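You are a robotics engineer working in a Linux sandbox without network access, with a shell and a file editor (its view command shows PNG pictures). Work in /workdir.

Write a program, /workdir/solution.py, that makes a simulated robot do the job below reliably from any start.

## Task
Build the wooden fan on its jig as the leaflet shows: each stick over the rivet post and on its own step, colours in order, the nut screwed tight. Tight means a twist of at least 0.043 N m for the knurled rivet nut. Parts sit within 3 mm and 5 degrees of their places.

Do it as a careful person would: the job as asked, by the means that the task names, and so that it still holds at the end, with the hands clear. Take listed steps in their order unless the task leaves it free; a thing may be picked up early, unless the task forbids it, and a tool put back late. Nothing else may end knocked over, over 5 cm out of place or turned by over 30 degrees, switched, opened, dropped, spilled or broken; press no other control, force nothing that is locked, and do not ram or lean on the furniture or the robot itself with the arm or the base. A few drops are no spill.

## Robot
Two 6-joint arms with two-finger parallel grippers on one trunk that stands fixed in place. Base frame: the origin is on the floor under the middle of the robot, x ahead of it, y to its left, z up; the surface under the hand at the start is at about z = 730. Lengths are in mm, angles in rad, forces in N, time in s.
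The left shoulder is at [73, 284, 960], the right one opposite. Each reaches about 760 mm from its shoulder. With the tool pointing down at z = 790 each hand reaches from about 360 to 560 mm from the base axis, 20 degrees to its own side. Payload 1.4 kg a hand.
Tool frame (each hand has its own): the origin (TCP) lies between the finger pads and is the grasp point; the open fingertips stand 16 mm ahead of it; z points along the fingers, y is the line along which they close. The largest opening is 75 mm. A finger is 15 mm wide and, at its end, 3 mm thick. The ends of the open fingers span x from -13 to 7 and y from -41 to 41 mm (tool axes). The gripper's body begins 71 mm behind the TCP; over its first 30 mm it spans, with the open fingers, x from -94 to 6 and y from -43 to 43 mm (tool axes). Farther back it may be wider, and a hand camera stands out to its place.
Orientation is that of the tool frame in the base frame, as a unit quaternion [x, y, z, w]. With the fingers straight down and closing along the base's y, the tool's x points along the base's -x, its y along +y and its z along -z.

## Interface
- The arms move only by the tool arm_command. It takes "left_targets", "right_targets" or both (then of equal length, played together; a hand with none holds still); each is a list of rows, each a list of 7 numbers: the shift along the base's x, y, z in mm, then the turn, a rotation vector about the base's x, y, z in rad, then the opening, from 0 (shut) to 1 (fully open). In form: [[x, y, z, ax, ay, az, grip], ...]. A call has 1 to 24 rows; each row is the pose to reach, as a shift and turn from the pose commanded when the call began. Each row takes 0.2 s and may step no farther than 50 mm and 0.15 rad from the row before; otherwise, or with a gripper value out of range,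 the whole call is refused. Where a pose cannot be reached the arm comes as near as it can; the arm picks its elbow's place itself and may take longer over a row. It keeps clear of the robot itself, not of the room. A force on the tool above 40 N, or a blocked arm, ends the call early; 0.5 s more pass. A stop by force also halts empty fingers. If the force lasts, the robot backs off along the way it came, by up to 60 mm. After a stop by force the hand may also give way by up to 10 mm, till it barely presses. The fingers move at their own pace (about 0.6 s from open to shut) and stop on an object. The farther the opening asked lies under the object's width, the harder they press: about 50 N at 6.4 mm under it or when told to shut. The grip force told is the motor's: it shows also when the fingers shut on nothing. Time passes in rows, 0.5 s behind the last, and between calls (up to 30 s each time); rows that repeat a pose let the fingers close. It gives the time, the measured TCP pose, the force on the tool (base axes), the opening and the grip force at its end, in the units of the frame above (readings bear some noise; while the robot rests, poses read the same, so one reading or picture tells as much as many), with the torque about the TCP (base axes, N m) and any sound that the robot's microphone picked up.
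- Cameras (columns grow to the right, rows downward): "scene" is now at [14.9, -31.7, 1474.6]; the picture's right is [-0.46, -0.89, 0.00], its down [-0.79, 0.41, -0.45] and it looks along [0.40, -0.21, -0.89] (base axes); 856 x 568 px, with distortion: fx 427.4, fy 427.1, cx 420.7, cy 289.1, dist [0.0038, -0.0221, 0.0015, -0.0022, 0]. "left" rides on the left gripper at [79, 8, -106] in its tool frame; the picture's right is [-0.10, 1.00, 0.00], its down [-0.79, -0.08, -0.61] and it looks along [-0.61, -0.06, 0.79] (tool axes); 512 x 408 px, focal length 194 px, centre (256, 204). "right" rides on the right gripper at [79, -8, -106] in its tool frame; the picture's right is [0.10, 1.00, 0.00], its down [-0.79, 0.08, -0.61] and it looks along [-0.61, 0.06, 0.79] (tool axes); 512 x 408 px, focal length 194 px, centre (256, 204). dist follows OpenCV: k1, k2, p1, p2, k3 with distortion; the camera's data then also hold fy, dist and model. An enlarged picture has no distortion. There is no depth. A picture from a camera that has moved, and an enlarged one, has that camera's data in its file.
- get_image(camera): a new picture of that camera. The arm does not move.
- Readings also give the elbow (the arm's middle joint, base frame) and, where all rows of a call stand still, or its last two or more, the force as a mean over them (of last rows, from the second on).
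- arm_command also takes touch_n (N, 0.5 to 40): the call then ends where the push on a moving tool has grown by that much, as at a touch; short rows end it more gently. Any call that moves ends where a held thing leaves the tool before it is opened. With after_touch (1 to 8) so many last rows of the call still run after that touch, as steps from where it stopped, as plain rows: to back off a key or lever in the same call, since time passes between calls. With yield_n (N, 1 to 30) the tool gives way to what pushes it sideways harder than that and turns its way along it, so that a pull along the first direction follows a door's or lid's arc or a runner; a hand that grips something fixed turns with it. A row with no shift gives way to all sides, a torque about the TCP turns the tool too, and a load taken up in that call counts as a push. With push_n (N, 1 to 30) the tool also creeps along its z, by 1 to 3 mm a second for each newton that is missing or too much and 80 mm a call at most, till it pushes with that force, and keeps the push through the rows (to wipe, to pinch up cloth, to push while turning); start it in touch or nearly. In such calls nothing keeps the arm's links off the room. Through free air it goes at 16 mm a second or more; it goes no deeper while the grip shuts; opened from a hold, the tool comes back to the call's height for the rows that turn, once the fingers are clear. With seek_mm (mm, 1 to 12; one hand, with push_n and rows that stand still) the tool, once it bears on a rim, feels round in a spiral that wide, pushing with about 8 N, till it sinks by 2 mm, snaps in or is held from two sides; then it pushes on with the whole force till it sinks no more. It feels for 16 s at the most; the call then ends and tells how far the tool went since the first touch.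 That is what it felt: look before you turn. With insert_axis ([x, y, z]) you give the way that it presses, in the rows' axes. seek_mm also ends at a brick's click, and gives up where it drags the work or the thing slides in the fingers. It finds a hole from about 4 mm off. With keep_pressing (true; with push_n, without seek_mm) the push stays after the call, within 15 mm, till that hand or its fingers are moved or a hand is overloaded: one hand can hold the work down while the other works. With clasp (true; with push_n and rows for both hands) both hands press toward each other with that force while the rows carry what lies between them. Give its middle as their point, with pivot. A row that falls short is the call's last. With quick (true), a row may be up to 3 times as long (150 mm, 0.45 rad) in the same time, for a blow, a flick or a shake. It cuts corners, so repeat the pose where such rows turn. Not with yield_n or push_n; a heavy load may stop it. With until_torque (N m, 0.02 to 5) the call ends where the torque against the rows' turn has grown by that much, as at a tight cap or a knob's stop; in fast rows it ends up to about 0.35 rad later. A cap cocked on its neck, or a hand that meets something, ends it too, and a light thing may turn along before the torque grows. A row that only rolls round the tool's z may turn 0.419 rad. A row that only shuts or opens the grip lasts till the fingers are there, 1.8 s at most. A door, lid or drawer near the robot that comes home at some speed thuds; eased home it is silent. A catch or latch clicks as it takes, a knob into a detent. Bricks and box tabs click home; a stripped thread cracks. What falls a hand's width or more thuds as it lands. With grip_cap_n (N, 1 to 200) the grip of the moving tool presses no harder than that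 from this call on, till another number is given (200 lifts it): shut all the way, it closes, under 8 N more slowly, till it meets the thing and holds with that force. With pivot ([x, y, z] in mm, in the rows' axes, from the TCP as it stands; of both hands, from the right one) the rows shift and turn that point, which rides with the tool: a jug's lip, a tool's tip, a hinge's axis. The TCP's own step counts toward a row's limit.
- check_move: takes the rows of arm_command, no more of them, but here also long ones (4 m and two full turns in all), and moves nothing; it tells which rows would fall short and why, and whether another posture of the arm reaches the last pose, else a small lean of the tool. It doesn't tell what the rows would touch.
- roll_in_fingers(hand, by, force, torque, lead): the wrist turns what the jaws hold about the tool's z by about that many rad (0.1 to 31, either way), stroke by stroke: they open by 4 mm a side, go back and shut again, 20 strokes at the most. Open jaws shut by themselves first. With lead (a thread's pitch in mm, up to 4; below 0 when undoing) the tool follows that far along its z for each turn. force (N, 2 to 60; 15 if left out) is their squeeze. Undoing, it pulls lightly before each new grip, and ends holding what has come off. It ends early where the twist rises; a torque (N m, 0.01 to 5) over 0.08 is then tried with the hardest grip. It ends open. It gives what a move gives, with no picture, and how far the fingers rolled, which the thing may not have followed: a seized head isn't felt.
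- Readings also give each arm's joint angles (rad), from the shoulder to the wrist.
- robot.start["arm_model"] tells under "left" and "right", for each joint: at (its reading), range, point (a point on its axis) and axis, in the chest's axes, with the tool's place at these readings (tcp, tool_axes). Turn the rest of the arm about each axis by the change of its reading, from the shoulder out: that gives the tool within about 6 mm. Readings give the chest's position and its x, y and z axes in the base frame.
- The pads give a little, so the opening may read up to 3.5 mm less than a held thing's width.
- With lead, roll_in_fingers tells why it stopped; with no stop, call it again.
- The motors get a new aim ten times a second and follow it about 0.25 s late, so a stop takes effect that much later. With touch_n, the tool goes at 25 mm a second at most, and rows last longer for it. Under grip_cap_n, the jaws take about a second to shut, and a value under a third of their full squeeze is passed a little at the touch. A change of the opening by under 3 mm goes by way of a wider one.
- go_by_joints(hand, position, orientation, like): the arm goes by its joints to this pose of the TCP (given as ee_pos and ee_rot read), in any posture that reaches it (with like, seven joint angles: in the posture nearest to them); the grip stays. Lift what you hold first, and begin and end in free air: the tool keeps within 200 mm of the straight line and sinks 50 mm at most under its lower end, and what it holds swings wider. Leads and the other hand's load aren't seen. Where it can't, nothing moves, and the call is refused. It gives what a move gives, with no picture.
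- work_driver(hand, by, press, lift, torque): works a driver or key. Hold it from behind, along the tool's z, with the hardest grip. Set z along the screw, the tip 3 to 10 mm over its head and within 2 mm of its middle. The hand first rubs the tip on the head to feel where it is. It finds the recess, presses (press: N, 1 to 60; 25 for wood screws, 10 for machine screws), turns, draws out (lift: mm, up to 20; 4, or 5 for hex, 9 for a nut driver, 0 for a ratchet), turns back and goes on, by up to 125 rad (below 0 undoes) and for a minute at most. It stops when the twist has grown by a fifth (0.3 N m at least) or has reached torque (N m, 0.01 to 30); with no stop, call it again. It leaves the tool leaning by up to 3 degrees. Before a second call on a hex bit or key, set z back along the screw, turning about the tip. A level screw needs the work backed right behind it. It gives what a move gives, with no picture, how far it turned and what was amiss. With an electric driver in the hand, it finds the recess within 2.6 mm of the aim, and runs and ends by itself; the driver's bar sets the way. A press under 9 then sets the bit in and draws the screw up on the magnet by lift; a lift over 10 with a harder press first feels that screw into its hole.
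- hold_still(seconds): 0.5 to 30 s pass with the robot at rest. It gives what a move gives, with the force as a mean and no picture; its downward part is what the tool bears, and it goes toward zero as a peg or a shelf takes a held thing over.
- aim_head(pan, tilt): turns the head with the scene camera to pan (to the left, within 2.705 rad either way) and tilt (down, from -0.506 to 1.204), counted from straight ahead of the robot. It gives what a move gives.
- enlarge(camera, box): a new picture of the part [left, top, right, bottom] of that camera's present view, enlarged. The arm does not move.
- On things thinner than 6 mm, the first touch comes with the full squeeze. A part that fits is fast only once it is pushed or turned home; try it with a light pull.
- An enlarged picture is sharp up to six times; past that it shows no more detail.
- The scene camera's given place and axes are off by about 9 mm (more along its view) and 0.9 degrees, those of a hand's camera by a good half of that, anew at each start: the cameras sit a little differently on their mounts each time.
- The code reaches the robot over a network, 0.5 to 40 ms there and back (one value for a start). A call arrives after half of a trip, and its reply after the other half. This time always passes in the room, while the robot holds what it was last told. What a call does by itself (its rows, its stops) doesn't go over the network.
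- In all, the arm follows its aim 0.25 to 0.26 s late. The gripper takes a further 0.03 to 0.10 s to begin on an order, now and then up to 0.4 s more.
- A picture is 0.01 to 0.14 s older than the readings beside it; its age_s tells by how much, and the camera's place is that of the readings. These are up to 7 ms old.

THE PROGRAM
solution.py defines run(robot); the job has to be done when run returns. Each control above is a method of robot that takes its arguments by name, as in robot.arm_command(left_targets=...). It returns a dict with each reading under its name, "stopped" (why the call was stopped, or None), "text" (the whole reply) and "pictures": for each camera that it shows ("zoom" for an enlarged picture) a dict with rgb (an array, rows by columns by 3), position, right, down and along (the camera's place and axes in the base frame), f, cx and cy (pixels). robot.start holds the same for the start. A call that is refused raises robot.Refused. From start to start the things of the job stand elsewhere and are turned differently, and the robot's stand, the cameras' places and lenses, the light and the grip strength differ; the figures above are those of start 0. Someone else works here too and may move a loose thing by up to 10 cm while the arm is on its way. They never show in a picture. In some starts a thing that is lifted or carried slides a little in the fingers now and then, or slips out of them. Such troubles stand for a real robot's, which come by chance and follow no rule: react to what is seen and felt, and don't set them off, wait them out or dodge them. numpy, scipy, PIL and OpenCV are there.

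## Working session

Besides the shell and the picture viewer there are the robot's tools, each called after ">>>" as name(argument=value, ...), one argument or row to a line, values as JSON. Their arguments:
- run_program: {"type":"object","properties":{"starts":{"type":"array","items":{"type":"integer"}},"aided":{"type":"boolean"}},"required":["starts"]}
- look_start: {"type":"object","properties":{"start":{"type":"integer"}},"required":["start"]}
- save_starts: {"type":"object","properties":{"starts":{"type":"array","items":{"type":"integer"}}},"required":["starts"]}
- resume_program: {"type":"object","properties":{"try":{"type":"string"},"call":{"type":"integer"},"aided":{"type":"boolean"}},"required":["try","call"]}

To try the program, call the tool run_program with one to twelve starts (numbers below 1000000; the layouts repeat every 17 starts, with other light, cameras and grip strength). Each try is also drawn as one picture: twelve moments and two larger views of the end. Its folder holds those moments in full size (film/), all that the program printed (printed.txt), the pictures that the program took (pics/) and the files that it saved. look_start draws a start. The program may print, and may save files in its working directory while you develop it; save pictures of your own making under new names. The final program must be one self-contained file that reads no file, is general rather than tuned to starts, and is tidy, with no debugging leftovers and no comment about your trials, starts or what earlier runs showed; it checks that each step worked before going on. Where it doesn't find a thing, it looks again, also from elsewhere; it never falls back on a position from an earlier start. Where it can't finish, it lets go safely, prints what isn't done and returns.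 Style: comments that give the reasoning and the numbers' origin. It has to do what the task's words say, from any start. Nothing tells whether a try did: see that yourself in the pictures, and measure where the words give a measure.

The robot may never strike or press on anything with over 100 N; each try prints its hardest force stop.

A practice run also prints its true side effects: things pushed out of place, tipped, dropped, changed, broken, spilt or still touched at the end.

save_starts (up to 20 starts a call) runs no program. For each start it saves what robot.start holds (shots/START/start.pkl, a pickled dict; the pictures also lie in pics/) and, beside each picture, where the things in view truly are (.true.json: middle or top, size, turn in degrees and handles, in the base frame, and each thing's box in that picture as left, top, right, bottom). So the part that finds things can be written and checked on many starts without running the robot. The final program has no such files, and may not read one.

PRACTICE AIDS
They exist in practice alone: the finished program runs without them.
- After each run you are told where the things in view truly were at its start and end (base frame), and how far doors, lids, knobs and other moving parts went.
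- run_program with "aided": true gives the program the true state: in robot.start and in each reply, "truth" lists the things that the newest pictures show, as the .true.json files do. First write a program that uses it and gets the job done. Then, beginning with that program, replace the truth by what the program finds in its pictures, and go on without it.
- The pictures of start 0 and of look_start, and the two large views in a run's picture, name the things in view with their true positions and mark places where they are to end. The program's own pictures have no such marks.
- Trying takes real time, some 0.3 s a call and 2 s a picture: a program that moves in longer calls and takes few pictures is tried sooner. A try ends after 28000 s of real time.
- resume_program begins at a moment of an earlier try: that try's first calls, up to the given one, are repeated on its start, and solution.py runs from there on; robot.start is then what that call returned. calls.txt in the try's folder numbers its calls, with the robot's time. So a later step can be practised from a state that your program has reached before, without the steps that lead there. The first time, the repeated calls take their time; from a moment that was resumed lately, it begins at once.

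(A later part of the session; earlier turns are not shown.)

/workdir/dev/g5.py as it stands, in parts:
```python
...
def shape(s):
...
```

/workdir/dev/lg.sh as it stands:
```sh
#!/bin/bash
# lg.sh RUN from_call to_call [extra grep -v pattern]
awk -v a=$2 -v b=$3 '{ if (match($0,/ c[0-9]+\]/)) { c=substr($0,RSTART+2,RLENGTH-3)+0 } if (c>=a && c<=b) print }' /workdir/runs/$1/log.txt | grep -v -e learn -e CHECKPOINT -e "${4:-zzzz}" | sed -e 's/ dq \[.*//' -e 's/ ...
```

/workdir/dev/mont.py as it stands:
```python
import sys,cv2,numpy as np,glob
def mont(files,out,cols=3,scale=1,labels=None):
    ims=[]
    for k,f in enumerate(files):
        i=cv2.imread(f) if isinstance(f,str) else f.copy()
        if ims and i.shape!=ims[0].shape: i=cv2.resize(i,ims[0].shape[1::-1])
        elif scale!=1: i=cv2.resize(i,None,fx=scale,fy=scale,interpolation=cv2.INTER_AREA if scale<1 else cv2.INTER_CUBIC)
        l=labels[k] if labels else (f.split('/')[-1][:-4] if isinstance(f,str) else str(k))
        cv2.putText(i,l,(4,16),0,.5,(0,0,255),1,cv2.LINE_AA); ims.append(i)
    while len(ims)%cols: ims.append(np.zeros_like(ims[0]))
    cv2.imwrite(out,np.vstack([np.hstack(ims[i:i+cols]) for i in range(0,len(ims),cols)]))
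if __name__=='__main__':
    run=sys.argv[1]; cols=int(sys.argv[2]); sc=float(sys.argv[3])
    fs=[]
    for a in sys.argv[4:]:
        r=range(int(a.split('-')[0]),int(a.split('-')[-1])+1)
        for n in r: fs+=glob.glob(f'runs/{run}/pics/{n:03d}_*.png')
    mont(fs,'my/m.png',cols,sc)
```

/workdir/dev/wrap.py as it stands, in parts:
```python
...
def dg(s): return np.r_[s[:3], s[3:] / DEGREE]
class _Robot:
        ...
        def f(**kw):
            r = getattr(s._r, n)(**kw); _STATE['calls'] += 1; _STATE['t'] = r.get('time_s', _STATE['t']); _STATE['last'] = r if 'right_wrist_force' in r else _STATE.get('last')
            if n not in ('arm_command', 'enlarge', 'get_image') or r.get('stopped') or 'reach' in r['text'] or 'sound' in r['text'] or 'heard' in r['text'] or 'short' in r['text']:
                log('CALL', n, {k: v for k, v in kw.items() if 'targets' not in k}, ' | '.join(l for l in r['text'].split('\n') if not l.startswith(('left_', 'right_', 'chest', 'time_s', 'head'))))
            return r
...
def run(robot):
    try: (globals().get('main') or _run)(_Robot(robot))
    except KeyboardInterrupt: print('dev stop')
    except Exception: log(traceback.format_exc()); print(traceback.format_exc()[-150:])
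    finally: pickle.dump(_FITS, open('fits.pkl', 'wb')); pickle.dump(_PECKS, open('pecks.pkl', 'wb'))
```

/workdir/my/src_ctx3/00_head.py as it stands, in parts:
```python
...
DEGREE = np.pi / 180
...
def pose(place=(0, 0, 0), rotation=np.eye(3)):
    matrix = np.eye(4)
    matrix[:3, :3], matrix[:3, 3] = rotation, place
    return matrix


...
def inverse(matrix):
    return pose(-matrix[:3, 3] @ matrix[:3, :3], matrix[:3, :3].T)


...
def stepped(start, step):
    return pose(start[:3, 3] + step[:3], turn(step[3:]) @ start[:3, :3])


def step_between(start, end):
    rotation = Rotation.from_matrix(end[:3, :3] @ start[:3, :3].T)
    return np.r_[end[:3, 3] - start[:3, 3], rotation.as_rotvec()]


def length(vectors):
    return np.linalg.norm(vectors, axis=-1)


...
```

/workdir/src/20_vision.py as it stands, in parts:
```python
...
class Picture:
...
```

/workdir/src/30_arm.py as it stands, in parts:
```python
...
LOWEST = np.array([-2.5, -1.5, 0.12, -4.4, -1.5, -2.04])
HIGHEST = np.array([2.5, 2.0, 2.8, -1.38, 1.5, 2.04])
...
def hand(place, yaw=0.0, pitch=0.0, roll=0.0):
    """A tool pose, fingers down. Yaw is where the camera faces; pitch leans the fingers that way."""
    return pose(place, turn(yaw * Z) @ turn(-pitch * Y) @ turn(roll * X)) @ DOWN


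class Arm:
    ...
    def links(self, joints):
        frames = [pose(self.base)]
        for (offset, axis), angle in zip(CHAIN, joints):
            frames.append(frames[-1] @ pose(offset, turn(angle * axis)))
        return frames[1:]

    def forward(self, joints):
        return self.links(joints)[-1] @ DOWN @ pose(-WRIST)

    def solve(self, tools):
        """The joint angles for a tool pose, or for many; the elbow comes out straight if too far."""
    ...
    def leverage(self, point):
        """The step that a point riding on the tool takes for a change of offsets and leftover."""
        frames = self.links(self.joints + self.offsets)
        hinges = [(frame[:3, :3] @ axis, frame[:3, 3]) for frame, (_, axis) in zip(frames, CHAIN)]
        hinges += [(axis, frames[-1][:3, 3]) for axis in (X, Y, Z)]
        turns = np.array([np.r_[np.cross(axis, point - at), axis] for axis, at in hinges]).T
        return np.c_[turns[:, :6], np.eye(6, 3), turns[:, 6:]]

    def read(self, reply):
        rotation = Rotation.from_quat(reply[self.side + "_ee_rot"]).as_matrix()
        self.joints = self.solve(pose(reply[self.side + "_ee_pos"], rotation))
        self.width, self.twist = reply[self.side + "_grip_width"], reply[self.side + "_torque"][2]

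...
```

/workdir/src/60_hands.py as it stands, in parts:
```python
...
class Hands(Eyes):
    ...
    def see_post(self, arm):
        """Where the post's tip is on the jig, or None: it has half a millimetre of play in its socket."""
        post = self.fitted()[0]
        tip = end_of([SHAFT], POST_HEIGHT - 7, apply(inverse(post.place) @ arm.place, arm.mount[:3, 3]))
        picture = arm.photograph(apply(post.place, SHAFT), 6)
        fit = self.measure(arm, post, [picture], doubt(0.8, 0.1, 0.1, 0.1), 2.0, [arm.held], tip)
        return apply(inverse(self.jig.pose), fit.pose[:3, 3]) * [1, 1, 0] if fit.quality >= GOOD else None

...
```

```bash
cd /workdir; awk '/c3[3-9]\]|c4[0-9]\]|c62\]/' runs/027_start119/log.txt | grep -v learn | sed -e 's/  */ /g' | cut -c1-150; ls runs/027_start119 | grep -v ck_ | tr '\n' ' '; cat runs/027_start119/printed.txt | head -5; python3 - <<'E'
import cv2,numpy as np
a=cv2.imread('/workdir/runs/027_start119/pano48.jpg'); b=cv2.imread('/workdir/runs/027_start119/pano62.jpg')
cv2.imwrite('/workdir/my/m.png',cv2.resize(np.hstack([a,b]),None,fx=.35,fy=.35,interpolation=cv2.INTER_AREA))
E
```

```text
[ 25.3 c35] fit94 other q=0.61 n=238 r=16 [ 6.19 0.17 0.26 -0.03 0.07 -0.56] 0.08s
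[ 25.3 c35] fit95 other q=1.00 n=238 r=16 [ 0.52 3.03 4.99 -0.03 0.06 0.21] 0.07s
[ 25.3 c35] fit96 other q=1.00 n=238 r=16 [ 0.52 3.03 -1. -0.03 0.06 0.21] 0.07s
[ 25.3 c35] fit97 other q=1.00 n=238 r=16 [ 0.52 3.04 -6.99 -0.03 0.06 0.21] 0.07s
[ 25.3 c35] fit98 other q=0.55 n=238 r=16 [-4.96 5.61 -3.01 -0.07 0.06 0.41] 0.07s
[ 25.3 c35] CAL left True [ 79.29 4.44 -105. ]
[ 25.3 c48] fit99 STICK q=0.70 n=283 r=4 [ 1.77 -10.56 -9.45 -0.36 5.31 -0.21] 0.05s
[ 25.3 c48] fit100 STICK q=0.64 n=283 r=4 [-1. -1.45 3.02 2.42 10.81 0.91] 0.04s
[ 25.3 c48] fit101 STICK q=0.63 n=283 r=4 [ 3.58 -7.74 -10.14 -1.93 9.07 -0.8 ] 0.04s
[ 25.3 c48] fit102 STICK q=0.59 n=283 r=4 [-3.48 -2.14 4.55 1.08 0.51 0.52] 0.04s
[ 25.3 c48] fit103 STICK q=0.59 n=283 r=4 [ 5.1 -6.73 -8.68 -1.9 9.6 -1.57] 0.04s
[ 25.3 c48] fit104 STICK q=0.59 n=283 r=4 [ 2.74 0.16 -3.15 0.07 12.15 -0.45] 0.03s
[ 25.3 c48] fit105 NUT q=0.55 n=182 r=14 [ 7.17 8.21 8.67 0.16 -2.3 3.75] 0.04s
[ 25.3 c48] fit106 NUT q=0.60 n=182 r=14 [-12.08 8.56 1.12 1.94 -3.74 19.46] 0.04s
[ 25.3 c48] fit107 NUT q=0.48 n=182 r=14 [-1.79 1.33 8.09 -0.48 0.14 3.69] 0.04s
[ 25.3 c48] fit108 NUT q=0.52 n=182 r=14 [ 1.23 -2.98 -1.53 1.97 -1.08 -0.92] 0.03s
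[ 25.3 c48] fit109 POST q=0.30 n=226 r=14 [ 16.98 -18.12 -15.75 2.14 1.72 69.43] 0.10s
[ 25.3 c48] fit110 POST q=0.50 n=226 r=14 [-4.88 -4.5 -2.32 1.17 -1.25 34.51] 0.10s
[ 25.3 c48] fit111 POST q=0.45 n=226 r=14 [-0.24 3.51 -2.87 -1.62 0.93 2.4 ] 0.10s
[ 25.3 c48] SEARCHED left [326.4 301.2 971.9] missing ['nut', 'post'] [('washer', [274.0, -582.0, 751.0]), ('washer', [232.0, 137.0, 750.0])]
[ 30.9 c62] fit112 STICK q=1.00 n=283 r=4 [-0.12 -3.43 0.51 5. 3.79 1.38] 0.05s
[ 30.9 c62] fit113 STICK q=1.00 n=283 r=4 [-0.34 -0.81 0.26 0.8 4.9 0.48] 0.04s
[ 30.9 c62] fit114 STICK q=1.00 n=283 r=4 [ 0.31 -0.7 -0.39 0.5 2.41 0.25] 0.04s
[ 30.9 c62] fit115 STICK q=0.98 n=283 r=4 [-1.84 0.29 2.58 0.59 1.28 0.41] 0.03s
[ 30.9 c62] fit116 STICK q=1.00 n=283 r=4 [-1.03 -0.18 0.82 0.36 0.69 0.44] 0.03s
[ 30.9 c62] fit117 NUT q=0.49 n=182 r=14 [-1.33 1.93 -7.96 -0. -0.01 -1.38] 0.04s
[ 30.9 c62] fit118 NUT q=0.42 n=182 r=14 [-18.43 -2.3 9.44 -0.07 -0.03 2.91] 0.04s
[ 30.9 c62] fit119 NUT q=0.57 n=182 r=14 [ 5.22 -14.38 -7.55 0.04 0.04 -4.23] 0.03s
[ 30.9 c62] fit120 NUT q=0.62 n=182 r=14 [ 19.72 -15.36 -14.98 0.09 0.06 25.93] 0.03s
[ 30.9 c62] fit121 NUT q=0.58 n=182 r=14 [ 7.17 11.79 4.34 -0.02 -0.05 -5.49] 0.03s
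[ 30.9 c62] fit122 POST q=0.92 n=225 r=14 [ 0.01 -0.36 -11.96 0.07 -0.05 6.8 ] 0.10s
[ 30.9 c62] fit123 POST q=0.41 n=227 r=14 [-8.41 6.05 14.53 -0.11 0.07 -3.89] 0.10s
[ 30.9 c62] fit124 POST q=0.50 n=226 r=14 [-1.15 7.13 -0.63 0.37 0.01 41.46] 0.10s
[ 30.9 c62] fit125 POST q=0.57 n=225 r=14 [-12.66 -11.8 -0.25 -0.12 0.13 11.38] 0.09s
[ 30.9 c62] fit126 POST q=0.63 n=225 r=14 [ 8.32 -6.89 -12.01 0.01 -0.05 40.22] 0.10s
[ 30.9 c62] SEARCHED left [295.02 120.15 975.91] missing ['nut'] [('washer', [275.0, -587.0, 751.0]), ('washer', [249.0, 133.0, 750.0]), ('post', [221
calls.txt film film.png fits.pkl log.txt pano18.jpg pano18.json pano188.jpg pano188.json pano202.jpg pano202.json pano217.jpg pano217.json pano236.jpg pano236.json pano293.jpg pano293.json pano313.jpg pano313.json pano32.jpg pano32.json pano333.jpg pano333.json pano353.jpg pano353.json pano373.jpg pano373.json pano393.jpg pano393.json pano413.jpg pano413.json pano433.jpg pano433.json pano48.jpg pano48.json pano62.jpg pano62.json pano77.jpg pano77.json pecks.pkl pics printed.txt solution.py Setback: the left arm fell short: stopped in row 8 (left hand): the force on the tool passed its limit at 40 N (the readings are from after the stop); the commanded pose is now the measured one.
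Setback: the jig is not where it was.
Setback: the jig is not where it was.
Setback: the orange is not where it was.
Setback: the orange is not where it was.
```

View /workdir/my/m.png

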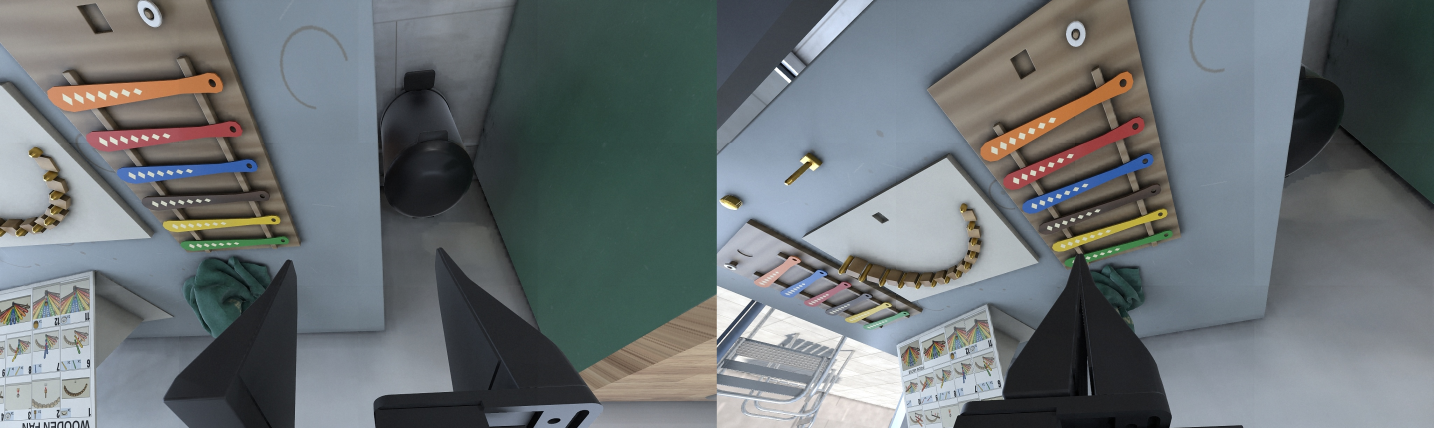

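```bash
cd /workdir; cat > my/ck.py <<'E'
import sys; _a=sys.argv; sys.argv=['x']; exec(open('/workdir/dev/v.py').read().split("if __name__")[0]); sys.argv=_a
def load(path):
    class U(pickle.Unpickler):
        def persistent_load(s, n):
            if n == 'lens': return Picture(pickle.load(open('/workdir/shots/0/start.pkl', 'rb'))['pictures']['right'])
            return None if n == 'robot' else eval(n)
    return U(open(path,'rb')).load()
def cks(run): return sorted(glob.glob(f'/workdir/runs/{run}/ck_*.pkl'),key=lambda f:int(f.split('_')[-1][:-4]))
E
cat > my/o1.py <<'E'
exec(open('/workdir/my/ck.py').read())
for d in sorted(glob.glob('/workdir/runs/02[67]_*')):
    c=cks(d.split('/')[-1])
    j0=load(c[1]); j=load(c[-1])
    print(d[-3:],'L',j0.arms[0].offsets/DEGREE,'->',j.arms[0].offsets/DEGREE,' R',j0.arms[1].offsets/DEGREE,'->',j.arms[1].offsets/DEGREE)
E
python3 my/o1.py | sed 's/  */ /g'
```

```text
102 L [-2.25 -4.8 3.97 -3.5 -0.64 2.89] -> [-1.4 -3.15 3.44 -5.92 -2.07 1.42] R [-0.66 0.85 -0.82 2.59 0.75 -2.14] -> [-2.2 1.09 -1.15 2.45 0.28 -2.7 ]
103 L [ 1.02 0.68 -0.8 0.32 -0.9 -0.36] -> [ 1.2 0.77 -1.12 0.5 -0.85 -0.48] R [ 0.56 -0.16 -0.58 -1.86 -1.16 1.08] -> [ 0.99 0.16 -0.89 -1.74 -1.37 0.83]
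104 L [-0.01 0.35 -0.27 2.75 0.41 0.86] -> [ 0.19 0.26 -0.2 2.97 0.75 0.85] R [ 0.39 -0.14 0.21 1.68 -1. -0.76] -> [ 0.65 -0.11 0.19 1.64 -1.14 -0.45]
105 L [ 0.79 0.62 -0.48 1.42 0.14 -1.29] -> [ 1.29 -0.18 0.67 1.16 0.35 -1.29] R [ 0.35 -0.24 -0.01 -1.78 0.78 -1.28] -> [ 0.91 -0.28 0.04 -1.67 0.84 -1.28]
108 L [-0.09 0.07 -0. 1.5 -1.46 -0.51] -> [ 0.88 0.49 -0.33 1.32 -1.36 -0.97] R [ 0.49 0.16 0.22 -0.38 0.03 1.17] -> [ 0.23 0.24 -0.11 -0.05 -0. 1.27]
109 L [ 0.42 0.2 -0.08 2.56 -0.27 1.67] -> [ 0.65 0.31 -0.05 2.47 0. 1.31] R [ 0.18 -0.1 0.03 1.24 -0.02 0.22] -> [ 0.31 0.19 -0.2 1.47 -0.39 0.23]
113 L [ 0.23 0.79 -0.23 3.99 2.37 0.51] -> [ 0.43 0.68 -0.2 4.33 2.46 0.38] R [ 1.05 0.77 -0.66 2.25 -1.45 1.44] -> [ 1.26 0.84 -0.78 2.43 -1.21 1.13]
115 L [-0.4 -0.25 0.11 -0.75 -0.76 1.86] -> [-0.6 -0.39 0.27 -0.74 -0.71 1.99] R [-1.13 0.41 -0.3 2.01 0.45 1.46] -> [-1.33 0.16 0.09 1.92 0.39 1.69]
119 L [-1.69 -5.13 4.27 -3.42 -1.07 2.55] -> [-2.01 -2.48 3.24 -6.38 -1.94 2.43] R [-0.31 1.4 -1.33 2.1 0.6 -1.59] -> [-1.1 0.96 -1.13 2.28 0.48 -2.07]
120 L [ 0.72 0.75 -0.88 -0.27 -1.16 -1.19] -> [ 0.96 0.56 -0.73 0.02 -1.05 -1.03] R [ 0.42 -0.44 -0.23 -2.07 -1.26 1.01] -> [ 0.86 -0.55 0.32 -2.32 -1.55 0.79]
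121 L [-0.14 0.41 -0.35 2.26 0.87 1.16] -> [-0.06 0.03 0.21 2.47 1.12 1. ] R [ 0.22 -0.03 0.29 1.33 -0.97 -0.5 ] -> [ 0.66 -0.26 0.6 1.14 -1.07 -0.66]
122 L [ 0.8 0.58 -0.42 1.65 -0.22 -1.29] -> [ 1.72 -0.11 0.56 1.96 -0. -1.46] R [-0. -0.32 -0.09 -1.69 1.16 -0.15] -> [ 1.14 0.23 -0.47 -1.3 0.97 -0.49]
123 L [-1.08 0.94 -0.55 0.73 0.33 -2.16] -> [-0.61 0.11 0.19 0.76 0.73 -2.67] R [-0. -0.07 0.05 1.59 -1.06 1.63] -> [ 0.5 0.17 -0.04 1.66 -0.94 1.91]
124 L [ 0.37 1.74 -0.96 2.55 -0.09 -1.04] -> [ 1.21 0.32 0.12 3.03 -0.31 -1.54] R [ 0.34 -1.15 0.72 -1.34 0.09 4.55] -> [ 1.33 -0.76 0.75 -1.3 -0.05 4.6 ]
125 L [ 0.19 0.33 -0.08 1.28 -0.95 0.05] -> [ 0.61 0.11 0.12 1.57 -0.85 -0.12] R [-0.17 -0.31 0.41 -0.11 0.9 1.88] -> [ 0.18 -0.46 1.06 -0.54 0.16 1.77]
126 L [ 0.5 -0.09 0.25 2.16 -0.17 1.63] -> [ 0.43 -0.14 0.64 2.32 0.11 1.77] R [ 0.4 -0.18 0.08 1.11 -0.12 -0.02] -> [ 0.47 -0.2 0.63 0.84 -0.59 0.22]
127 L [ 0.16 -1.72 1.71 -0.06 -0.59 -1.99] -> [-0.31 -1.04 1.49 -0.98 -0.52 -2.57] R [-0.45 0.93 -0.81 2.8 2.07 -2.85] -> [-1.29 0.96 -1.03 2.94 1.86 -3.34]
130 L [ 0.06 0.91 -0.15 3.43 1.75 -0.04] -> [ 0.19 1. -0.59 4.19 2.49 -0.27] R [ 0.86 0.65 -0.45 2.01 -1.04 1.24] -> [ 0.89 0.49 -0.29 1.99 -1.25 1.21]
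```

```bash
cd /workdir; cat > my/o2.py <<'E'
exec(open('/workdir/my/ck.py').read())
LAY=pickle.load(open('/workdir/my/layouts.pkl','rb'))
from scipy.optimize import least_squares
def data(run,side):
    r=Run(run); lay=LAY[int(run.split('start')[1])%17]; job=load(cks(run)[1]); arm=job.arms[side]
    st=json.load(open('/workdir/start0/pics/000_%s.json'%arm.side))
    out=[]
    jig=[p for n,p in lay if n=='jig'][0]
    for n,d in enumerate(r.fits):
        if d['name'] not in('STICK','JIG') or d['q']<.9 or len(d['views'])>1: continue
        num,cam,_=d['views'][0]
        if num not in r.files or 'pano' in r.files[num]:
            num-=1
        f=r.files.get(num)
        if not f or 'pano' in f: continue
        j=json.load(open(f[:-4]+'.json'))
        N=pose(j['position'],Rotation.from_matrix(np.array([j['right'],j['down'],j['along']]).T).as_matrix())
        if length(N[:3,3]-cam[:3,3])>45: continue
        fp=stepped(d['place'],d['step'])
        cand=[p for nm,p in lay if (nm=='jig')==(d['name']=='JIG') and nm in('jig','red','orange','yellow','green','blue')]
        tp=min(cand,key=lambda p:length(p[:3,3]-fp[:3,3]))
        if length(tp[:3,3]-fp[:3,3])>18: continue
        T=tp@inverse(fp)@cam
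        c=np.array([[-.1,1,0],[-.79,-.08,-.61],[-.61,-.06,.79]]) if side==0 else np.array([[.1,1,0],[-.79,.08,-.61],[-.61,.06,.79]])
        M=pose([79,8 if side==0 else -8,-106],Rotation.from_matrix(c.T).as_matrix())
        tn=N@inverse(M); tt=T@inverse(arm.mount)
        q=arm.solve(tn)
        if np.abs(step_between(arm.forward(q),tn)).max()>1 or np.any(q<LOWEST-.1) or np.any(q>HIGHEST+.1): continue
        if (cam[1,3]>-50)!=(side==0) and d['name']!='JIG': continue
        out.append((n,d['name'],q,tn,tt))
    return arm,out
if __name__=='__main__':
    arm,out=data(sys.argv[1],int(sys.argv[2]))
    for n,nm,q,tn,tt in out[::int(sys.argv[3])]: print(n,nm,tn[:3,3].round(),(q/DEGREE).round(),dg(step_between(tn,tt)).round(1),((arm.solve(tt)-q)/DEGREE).round(1))
E
ls runs/027_start119/pics | head -5; cat runs/027_start119/pics/*zoom.json | head -30 | tr -d '\n ' | cut -c1-400; echo; python3 my/o2.py 027_start119 0 2 | sed 's/  */ /g' | head -50
```

```text
000_left.json
000_left.png
000_right.json
000_right.png
000_scene.json
{"position":[228.0,-307.6,1061.5],"right":[-0.0957,0.9953,-0.016],"down":[0.6548,0.075,0.7521],"along":[0.7497,0.0615,-0.6589],"f":521.2,"cx":262.7,"cy":196.0,"age_s":0.029}{"position":[228.4,-307.5,1061.3],"right":[-0.095,0.9954,-0.0161],"down":[0.6534,0.0745,0.7534],"along":[0.7511,0.0611,-0.6574],"f":777.7,"cx":1024.0,"cy":816.0,"age_s":0.027}{"position":[228.4,-307.5,1061.3],"right":[-0.095,0.

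114 STICK [306. 131. 971.] [ -34. 5. 86. -102. 3. 14.] [ -3.6 -12.4 4.2 -4.9 -3.5 -0.5] [-1.1 -4.3 4. -5.3 -1.9 1.1]
183 STICK [353. 131. 764.] [ -38. 48. 79. -112. 4. -53.] [ -6.8 -13.8 -3.6 -4.3 -3.1 0.5] [-1.5 -3.4 5.5 -7.1 -1.8 1.7]
185 STICK [354. 133. 765.] [ -38. 48. 78. -112. 5. -52.] [ -7. -14.6 -5.6 -4.9 -3. 0.6] [-1.4 -3.4 5.8 -7.7 -2.3 1.6]
196 STICK [353. 130. 809.] [-37. 46. 71. -99. 2. -54.] [ 2.4 -15.3 -6.2 -4.7 -3.8 -0.6] [-1. -2.8 4.2 -7.2 -1.5 0.1]
198 STICK [347. 133. 768.] [ -37. 51. 74. -105. 2. -53.] [ 2. -15. -7.4 -5.1 -3.7 -0.4] [-0.9 -2.9 4.7 -7.9 -1.8 -0. ]
200 STICK [346. 134. 768.] [ -37. 51. 74. -105. 2. -53.] [ 1.8 -15.5 -8. -5.5 -3.4 -0.3] [-0.8 -2.8 4.5 -7.8 -2.3 -0.2]
206 JIG [ 345. -181. 793.] [ -54. 69. 27. -102. -3. 111.] [ -9.4 -11.4 7.4 -5.5 -2. -0.4] [ -1.1 -7.2 13.9 -12.4 -1.4 0.9]
211 STICK [306. 135. 827.] [-39. 40. 79. -97. -2. -51.] [ -5.7 -17.4 -6.6 -4.5 -2.3 0.9] [-1.6 -2.3 3.3 -5.7 -2.6 1.7]
213 STICK [318. 151. 982.] [-33. 9. 80. -95. 5. -0.] [ -7.4 -15.6 0.3 -5.2 -3.9 -0.4] [-2. -5.1 5.5 -6.4 -1.8 2. ]
218 STICK [318. 151. 982.] [-33. 9. 80. -95. 5. -0.] [ -4.3 -16. 1.5 -4.9 -3.4 -0.5] [-1.7 -4. 3.9 -5.4 -2. 1.5]
220 STICK [313. 133. 771.] [ -39. 49. 78. -103. -2. -53.] [ -7.6 -16.3 -9.3 -5.5 -4. 1.1] [-1.7 -4. 6.8 -9.5 -2.5 2.1]
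223 STICK [306. 123. 905.] [-40. 24. 81. -98. 2. -19.] [ -6.3 -15.3 -4.9 -5.5 -3.2 0.7] [-1.5 -4.2 5.5 -7.3 -2.2 2. ]
225 STICK [315. 130. 812.] [-39. 45. 75. -97. -1. -52.] [ -7.7 -16.3 -9.2 -5.2 -3.9 1.1] [-1.8 -4. 6.4 -8.8 -2.4 2.2]
227 STICK [305. 125. 906.] [-38. 24. 81. -98. 2. -10.] [ -8.3 -17.1 -3.8 -5.4 -3.6 0.2] [-2.1 -4.6 5.8 -7.3 -2. 2.2]
229 STICK [317. 132. 811.] [-39. 45. 75. -96. -1. -52.] [ -6.3 -14.8 -9. -5.1 -3.9 1.5] [-1.4 -3.9 6.2 -8.6 -2.3 2.2]
231 STICK [302. 124. 906.] [-37. 24. 81. -98. 2. 2.] [ -6.9 -16.1 -3.6 -5.5 -3.6 0.2] [-1.7 -4.6 5.8 -7.3 -2.3 1.8]
235 STICK [313. 134. 771.] [ -39. 49. 78. -104. -1. -53.] [ -7.4 -16.4 -9. -5.5 -3.9 1.1] [-1.7 -3.9 6.5 -9.2 -2.5 2.1]
239 STICK [316. 132. 811.] [-39. 45. 75. -97. -1. -52.] [ -6.5 -14.9 -8.9 -5.1 -4. 1.4] [-1.5 -4.1 6.4 -8.8 -2.2 2.3]
241 STICK [302. 123. 906.] [-38. 23. 81. -98. 2. -4.] [ -7.2 -17. -3.1 -5.2 -3.3 0.3] [-1.9 -4.2 5.1 -6.7 -2.2 2. ]
244 STICK [313. 133. 771.] [ -39. 49. 78. -104. -1. -53.] [ -7.5 -16.4 -8.9 -5.4 -3.8 1.1] [-1.7 -3.9 6.5 -9.1 -2.5 2. ]
246 STICK [303. 123. 904.] [-40. 24. 81. -98. 2. -16.] [ -6.7 -16.8 -5.1 -5.3 -3.3 0.8] [-1.8 -4. 5.3 -7.2 -2. 2.5]
248 STICK [315. 132. 811.] [-39. 45. 75. -96. -1. -53.] [ -7.7 -16.2 -9.2 -5.3 -3.9 1.1] [-1.7 -4.1 6.5 -8.8 -2.4 2.1]
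250 STICK [303. 126. 904.] [-40. 23. 82. -99. 2. -20.] [ -7.1 -16.9 -3.6 -5.3 -3.3 0.7] [-1.9 -4.1 5. -6.8 -2. 2.5]
253 STICK [303. 126. 904.] [-40. 23. 82. -99. 2. -20.] [ -6.2 -15.6 -5.9 -5.4 -3.4 0.4] [-1.7 -4.1 5.6 -7.5 -2. 2. ]
255 STICK [314. 134. 771.] [ -39. 49. 78. -104. -1. -53.] [ -7.4 -16.5 -8.9 -5.4 -3.8 1.1] [-1.7 -3.8 6.4 -9. -2.5 2. ]
```

```bash
cd /workdir; cat > my/o3.py <<'E'
exec(open('/workdir/my/o2.py').read().split("if __name__=='__main__'")[0])
S=[]
for d in sorted(glob.glob('/workdir/runs/027_*'))+['026_start102']:
  for side in (0,1):
    run=d.split('/')[-1]; arm,out=data(run,side)
    # thin out like postures
    keep=[]
    for o in out:
        if all(length(o[2]-k[2])>.08 for k in keep): keep.append(o)
    if len(keep)>8: S.append((run,side,arm,keep))
pickle.dump([(a,b,d) for a,b,c,d in S],open('/workdir/my/armerr.pkl','wb')); print([(a[-3:],b,len(d)) for a,b,c,d in S])
E
python3 my/o3.py; cat > my/o4.py <<'E'
exec(open('/workdir/my/ck.py').read())
S=pickle.load(open('/workdir/my/armerr.pkl','rb')); job=load(cks('027_start119')[1])
def cols(arm,q,tn):
    arm.joints=q; arm.offsets=np.zeros(6); L=arm.leverage(tn[:3,3])[:,:6]*DEGREE; fr=arm.links(q)
    z3=np.zeros((3,3)); out=lambda i,p:np.hypot(*(p-fr[i][:3,3])[:2])
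    lk=np.array([np.r_[fr[1][:3,2],0,0,0],np.r_[fr[2][:3,2],0,0,0]]).T
    sag=np.c_[L[:,1]*(fr[3][:3,3]-fr[1][:3,3])@np.eye(6)[:,0]*0 if 0 else L[:,1]*out(1,fr[3][:3,3])/400, L[:,2]*out(2,fr[3][:3,3])/250]
    rot=np.array([np.r_[np.cross(a,tn[:3,3]-arm.base),a] for a in (X,Y)]).T*DEGREE
    trot=np.vstack([z3,tn[:3,:3]])*DEGREE
    return dict(off=L,base=np.vstack([np.eye(3),z3]),tool=np.vstack([tn[:3,:3],z3]),link=lk,sag=sag,rot=rot,trot=trot)
SD=dict(off=[2,2,2,4,4,4],base=[6]*3,tool=[4]*3,link=[4]*2,sag=[2,2],rot=[1,1],trot=[2]*3)
W=np.r_[1,1,1,[4/DEGREE]*3]
for model in (['off'],['off','base'],['off','tool'],['off','link'],['off','sag'],['off','rot'],['off','trot'],['off','base','tool'],['off','base','trot']):
    res=[];ps=[]
    for run,side,keep in S:
        arm=job.arms[side]; C=[cols(arm,q,tn) for _,_,q,tn,tt in keep]
        A=np.vstack([np.hstack([c[m] for m in model])*W[:,None] for c in C]); b=np.concatenate([step_between(tn,tt)*W for _,_,q,tn,tt in keep])
        P=np.diag(1/np.concatenate([SD[m] for m in model])**2.)*4; w=np.ones(len(b))
        for _ in range(5):
            p=np.linalg.solve((A.T*w)@A+P,(A.T*w)@b); r=b-A@p; w=1/(1+(r/4)**2)
        res.append(np.abs(r.reshape(-1,6)).mean(0)); ps.append(p)
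    print(model,np.mean(res,0),'119L',res[0], 'rms p',np.sqrt(np.mean(np.array(ps)**2,0)))
    if model in(['off','base'],):
        for (run,side,_),p in zip(S,ps): print('   ',run[-3:],side,p.round(1))
E
python3 my/o4.py | sed 's/  */ /g'
```

```text
[('119', 0, 16), ('119', 1, 10), ('120', 0, 40), ('120', 1, 53), ('121', 0, 37), ('121', 1, 42), ('122', 0, 32), ('122', 1, 25), ('123', 0, 15), ('124', 0, 18), ('125', 1, 29), ('126', 0, 35), ('126', 1, 43), ('127', 0, 11), ('127', 1, 9), ('130', 1, 10), ('102', 0, 16), ('102', 1, 10)]
['off'] [3.34 3.54 2.7 2.52 2.51 1.56] 119L [2.56 3.55 3.89 1.42 2.06 1.22] rms p [0.86 2.01 2.55 3.12 1.14 1.73]
['off', 'base'] [2.59 2.24 1.7 2.41 2.4 1.55] 119L [2.26 2.13 1.18 1.22 1.67 1.26] rms p [ 0.57 0.58 0.91 2.37 1.12 1.94 11.82 2.44 3.57]
 119 0 [ 0.1 -0.8 -0.1 -4.8 -1.9 -0.1 -19.7 1.3 -1.7]
 119 1 [-0.1 -0.9 1.7 1.3 0.8 -3.4 15.8 -3.6 0. ]
 120 0 [-0.1 0.2 0.9 -1. -0.7 -0.4 3. 1.4 3.4]
 120 1 [ 0.6 0.3 -0. -2.6 -1.7 0.1 -8.5 0.2 3.9]
 121 0 [-0.4 -0.1 1.2 1.7 1.4 0.8 13.1 -1.3 3.3]
 121 1 [ 1.2 -0.7 -0.5 2.5 -0.8 -0.8 5.2 -4.3 -5.6]
 122 0 [-1. -0.4 1.3 1.4 0.6 -1.2 12.5 -0.1 1.9]
 122 1 [-0. 0.5 0. -2. 0.6 -1.9 -4.9 -4.2 3.3]
 123 0 [-0.1 0.1 0.8 0.4 0.9 -2.8 7.2 -3.7 2.5]
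 124 0 [ 0.6 -0.6 0.3 3.4 -0.2 -2.4 12.7 -4.4 -4.5]
 125 1 [-0.2 -0.3 1.4 -0.8 -0. 1.5 2.4 0.1 1.2]
 126 0 [ 0. 0.8 1.2 0.6 0.2 1.4 10.8 -2. 7.8]
 126 1 [-0.2 0. -0.2 1.6 -0.6 0.6 5.9 1.8 -1.6]
 127 0 [ 0. 0.9 0.6 -1.3 -0.8 -3.2 1.7 0.6 6.1]
 127 1 [-0.3 0.4 1.2 1.4 1.2 -3.3 15.5 -2.8 3.4]
 130 1 [ 0.9 -0.1 0.4 1.7 -1.7 0.3 11.9 -0.6 -1.8]
 102 0 [ 1. -1.1 0.6 -5.4 -2.2 -0.9 -20.4 -1.3 -0.1]
 102 1 [-0.6 -0.3 1.4 1.5 0.8 -3. 15.8 1.3 0.3]
['off', 'tool'] [3.14 3.02 2.49 2.52 2.47 1.56] 119L [2.41 3.93 3.72 1.42 2.05 1.2 ] rms p [0.89 1.67 2.16 3.18 1.14 1.74 3.64 1.86 3.44]
['off', 'link'] [3.17 3.37 2.27 2.5 2.43 1.56] 119L [3.08 2.29 2.94 1.3 1.91 1.18] rms p [0.84 1.29 1.15 2.71 1.15 1.74 2.8 6.13]
['off', 'sag'] [3.25 3.45 2.04 2.48 2.52 1.56] 119L [2.54 3.09 2.22 1.24 2.45 1.17] rms p [0.84 3.49 2.49 3.12 1.14 1.73 1.75 1.25]
['off', 'rot'] [3.3 3.19 2.31 2.01 2.42 1.56] 119L [2.55 3.57 3.4 1.26 1.89 1.23] rms p [0.82 2.8 2.6 3.17 1.51 1.71 0.54 1.75]
['off', 'trot'] [3.27 3.47 2.55 2.31 2.4 1.56] 119L [2.53 3.4 3.47 1.25 1.71 1.14] rms p [0.9 1.56 2.13 2.68 1.24 1.72 0.22 0.98 1.45]
['off', 'base', 'tool'] [2.44 1.83 1.63 2.41 2.39 1.55] 119L [2.24 1.61 1.17 1.22 1.69 1.25] rms p [ 0.64 0.77 1.09 2.45 1.13 1.93 11.48 2.92 5.4 2.36 1.29 4.28]
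['off', 'base', 'trot'] [2.58 2.19 1.66 2.1 2.28 1.55] 119L [2.29 2.15 1.07 0.93 1.64 1.21] rms p [ 0.57 0.53 0.97 2.18 1.17 2.3 11.53 2.79 3.47 0.21 0.62 1.21]
```

```bash
cd /workdir; cat >> my/o4.py <<'E'
print()
model=['off','base']; SD['base']=[15,15,15]; SD['off']=[1.5,1.5,1.5,4,4,4]; ps=[]
for run,side,keep in S:
    arm=job.arms[side]; C=[cols(arm,q,tn) for _,_,q,tn,tt in keep]
    A=np.vstack([np.hstack([c[m] for m in model])*W[:,None] for c in C]); b=np.concatenate([step_between(tn,tt)*W for _,_,q,tn,tt in keep])
    P=np.diag(1/np.concatenate([SD[m] for m in model])**2.)*4; w=np.ones(len(b))
    for _ in range(5):
        p=np.linalg.solve((A.T*w)@A+P,(A.T*w)@b); r=b-A@p; w=1/(1+(r/4)**2)
    ps.append(p)
print('rms',np.sqrt(np.mean(np.array(ps)**2,0)))
for x in (250,350,450):
  for inw in (-100,0,100,200):
   for yaw in (0,):
    E=[]
    for (run,side,keep),p in zip(S,ps):
        arm=job.arms[side]; t=hand([x,arm.base[1]-arm.sign*inw,800],yaw); c=cols(arm,arm.solve(t),t)
        E.append((np.hstack([c[m] for m in model])@p)[:3])
    print(x,inw,'mean',np.mean(E,0),'sd',np.std(E,0))
E
python3 my/o4.py | sed 's/  */ /g' | tail -14
```

```text
rms [ 0.61 0.57 1.02 2.34 1.12 2.05 12.94 2.8 3.93]
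250 -100 mean [ 0.74 0.03 -0.02] sd [2.11 5.69 1.51]
250 0 mean [ 0.06 -0.79 0.03] sd [1.8 1.93 1.55]
250 100 mean [ 0.2 -1.51 0.02] sd [1.58 5.38 1.24]
250 200 mean [ 0.81 -1.91 -0.06] sd [2.96 8.37 0.98]
350 -100 mean [ 0.85 0.07 -0.08] sd [2.02 4.53 1.17]
350 0 mean [ 0.36 -0.52 -0.03] sd [1.7 1.61 1.09]
350 100 mean [ 0.36 -1.06 -0.05] sd [1.48 3.51 0.98]
350 200 mean [ 0.73 -1.44 -0.14] sd [2.09 6.07 1.09]
450 -100 mean [ 1.38 0.21 -0.23] sd [2.09 4.08 1.54]
450 0 mean [ 0.96 -0.25 -0.19] sd [1.67 1.89 1.42]
450 100 mean [ 0.91 -0.67 -0.21] sd [1.59 2.46 1.47]
450 200 mean [ 1.23 -1.02 -0.28] sd [2.12 4.35 1.75]
```

```bash
cd /workdir
dev/lg.sh 027_start125 205 290 "settle miss" | grep -v "STICK q=[01].[0-9]* n=[0-9]* r=4"| cut -c1-200 | head -70; sed -n '219p' runs/027_start125/calls.txt | cut -c1-300
```

```text
[c205] fingers 19.0 -> 18.6 0.1
[c207] fit165 JIG q=0.96 n=219 r=6 [ 0.45 -1.03 1.71 0.1 -0.04 -0.16]
[c208] fit166 GUARD q=0.95 n=237 r=4 [-0.07 -0.58 0.53 0.06 0.11 0.18]
[c208] OFFSET guard [-0.07 -0.58 0.53 0.06 0.11 0.18] 7.5
[c208] PLAN 13 6.1 red [ 473.81 -219.76 749.88] right [0. 0. 0.] [0. 0. 9.7] 56 True
[c208] pick right red 
[c212] fit167 STICK q=1.00 n=235 r=17 [-1.59 -0.46 -1.54 0.04 0.14 -0.35]
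[c214] fit168 STICK q=0.98 n=265 r=7 [-0.92 2.88 -1.01 -0.12 0.09 0.44]
[c216] fit169 STICK q=0.97 n=254 r=5 [-0.06 0.37 -0.39 0.04 0.03 -0.08]
[c217] fingers 0 -> 10.5 54.2
[c218] arrive right 
[c219] CALL arm_command {} right joints allow a turn about the tool's z of: [1.047, -3.142] | heard: thud | stopped in row 18 (right hand): the held thing left the tool; 
[c219] TROUBLE the right arm fell short: stopped in row 18 (right hand): the held thing left the tool; the commanded pose is now the measured one
[c219] withdraw
[c220] fingers 0 -> 0.0 42.0
[c221] fingers 8.0 -> 8.1 0.0
[c222] look_round 
[c236] SEARCHED right [ 400.45 -210.73 930.55] missing [] [('washer', [335.0, -348.0, 751.0]), ('nut', [534.0, -153.0, 747.0])]
[c236] PLAN 13 7.9 red [ 438.13 -157.7 748.99] right [0. 0. 0.] [0. 0. 9.7] 56 True
[c236] pick right red 
[c238] fit175 STICK q=0.99 n=283 r=16 [ 3.31 2.09 -3.75 -0.85 -0.5 -1.55]
[c240] fit176 STICK q=0.96 n=276 r=7 [-1.68 2.42 -1.22 -0.46 0.5 0.4 ]
[c242] fit177 STICK q=0.98 n=270 r=5 [-0.16 0.23 -0.66 -0.33 0.39 -0.01]
[c244] fit178 STICK q=0.98 n=268 r=5 [ 0.02 -0.19 -0.14 -0.27 0.31 -0.02]
[c245] sink miss(read) [-1.39 -1.04 -0.94 0.24 0.21 -1.07] F [-0.4, -1.4, 2.2]
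[c246] fingers 0 -> 10.8 53.9
[c247] arrive right 
[c251] fit179 JIG q=0.95 n=234 r=17 [-1.17 3.28 0.87 0.98 0.43 0.14]
[c252] fit180 STICK q=0.97 n=175 r=3 [-0.23 0.09 -1.42 2.14 0.96 -1.37]
[c252] in hand [35.28 0.06 12.01 0.79 -2.4 0.28] 10.8
[c253] fit181 other q=1.00 n=30 r=2 [ 0.25 -0.78 0. 0.01 0. -0. ]
[c253] post [-0.76 -0.31 -0. ]
[c253] engage right 
[c255] fit182 JIG q=0.96 n=227 r=6 [ 0.31 0.11 0.55 0.04 -0.15 -0.12]
[c255] MISS [ 0.67 -3.64 -0.67 0.13 0.16 -1.74]
[c257] fit183 JIG q=0.99 n=228 r=5 [ 0.07 -0.05 0.06 0.02 -0.02 0.02]
[c257] MISS [ 0.89 -3.16 0.33 0.22 -0.22 -2. ]
[c259] fit184 JIG q=0.96 n=226 r=5 [-0.43 0.21 -0.06 0.06 0.08 0.06]
[c259] MISS [ 0.89 -2.11 0.76 0.1 -0.14 -1.66]
[c261] fit185 JIG q=0.98 n=228 r=5 [ 0.12 0.11 0.03 0.02 -0.05 0.03]
[c261] MISS [ 0.68 -2.23 1.15 0.11 -0.34 -1.57]
[c262] sink miss(read) [ 0.72 -1.23 -0.29 0.15 -0.23 -1.36] F [-0.5, 0.1, 1.3]
[c263] fit186 JIG q=0.97 n=213 r=6 [ 0.18 0.27 0.08 0.01 -0.06 -0.03]
[c264] fit187 STICK q=0.92 n=172 r=3 [-0.21 0.05 -0.71 0.77 -0.35 -0.02]
[c264] in hand [35.06 0.15 12.72 1.61 -2.62 0.31] 10.8
[c264] MISS [ -0.17 -1.98 -10.99 0.95 -0.49 -1.35]
[c265] sink miss(read) [-0.09 -1.14 -0.02 0.6 -0.11 -0.97] F [-1.8, -2.7, 2.2]
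[c265] let_go right jig
[c266] fingers 19.0 -> 18.6 0.5
[c268] fit188 JIG q=0.97 n=233 r=7 [ 0.82 -2.15 2.26 -0.05 -0.02 -0.31]
[c269] OFFSET red [ 0.2 -0.76 0.29 0.12 0.14 0.11] 9.7
[c269] PLAN 12 4.8 orange [ 390.29 -215.5 750.55] right [0. 0. 0.] [ 0. 0. 11.9] 44 True
[c269] pick right orange 
[c273] fit190 STICK q=1.00 n=283 r=16 [-1.17 0.2 -1.95 0.19 0.12 -0.42]
[c275] fit191 STICK q=0.98 n=254 r=7 [-1.97 2.33 -0.83 -0.03 0.14 0.48]
[c277] fit192 STICK q=0.98 n=249 r=5 [ 0.33 -0.04 -0.08 0. -0. -0.08]
[c278] fingers 0 -> 10.8 54.0
[c279] arrive right 
[c283] fit193 JIG q=0.91 n=237 r=17 [ 0.11 5.08 1.82 0.89 -0.06 0.31]
[c284] fit194 STICK q=0.90 n=175 r=3 [-0.46 0.32 -0.38 0.07 0.27 -1.23]
[c284] in hand [35.65 0.18 10.89 -0.3 -0.2 0.35] 10.8
[c285] fit195 other q=1.00 n=30 r=2 [-1.42 -1.95 0.01 0.03 -0.02 0. ]
[c285] post [-2.05 1.26 -0. ]
[c285] engage right 
[c287] fit196 JIG q=0.93 n=234 r=7 [-1.01 -1.12 -0.22 0.06 0.1 -0.1 ]
[c287] MISS [ 0.92 -0.33 1.02 0.32 -0.27 -1.28]
[c289] fit197 JIG q=0.93 n=232 r=5 [-0.07 -0.11 -0.14 0. -0. -0.01]
[c289] MISS [-0.29 -1.84 0.77 0.17 -0.07 -1.53]
219 299.6 s arm_command
```

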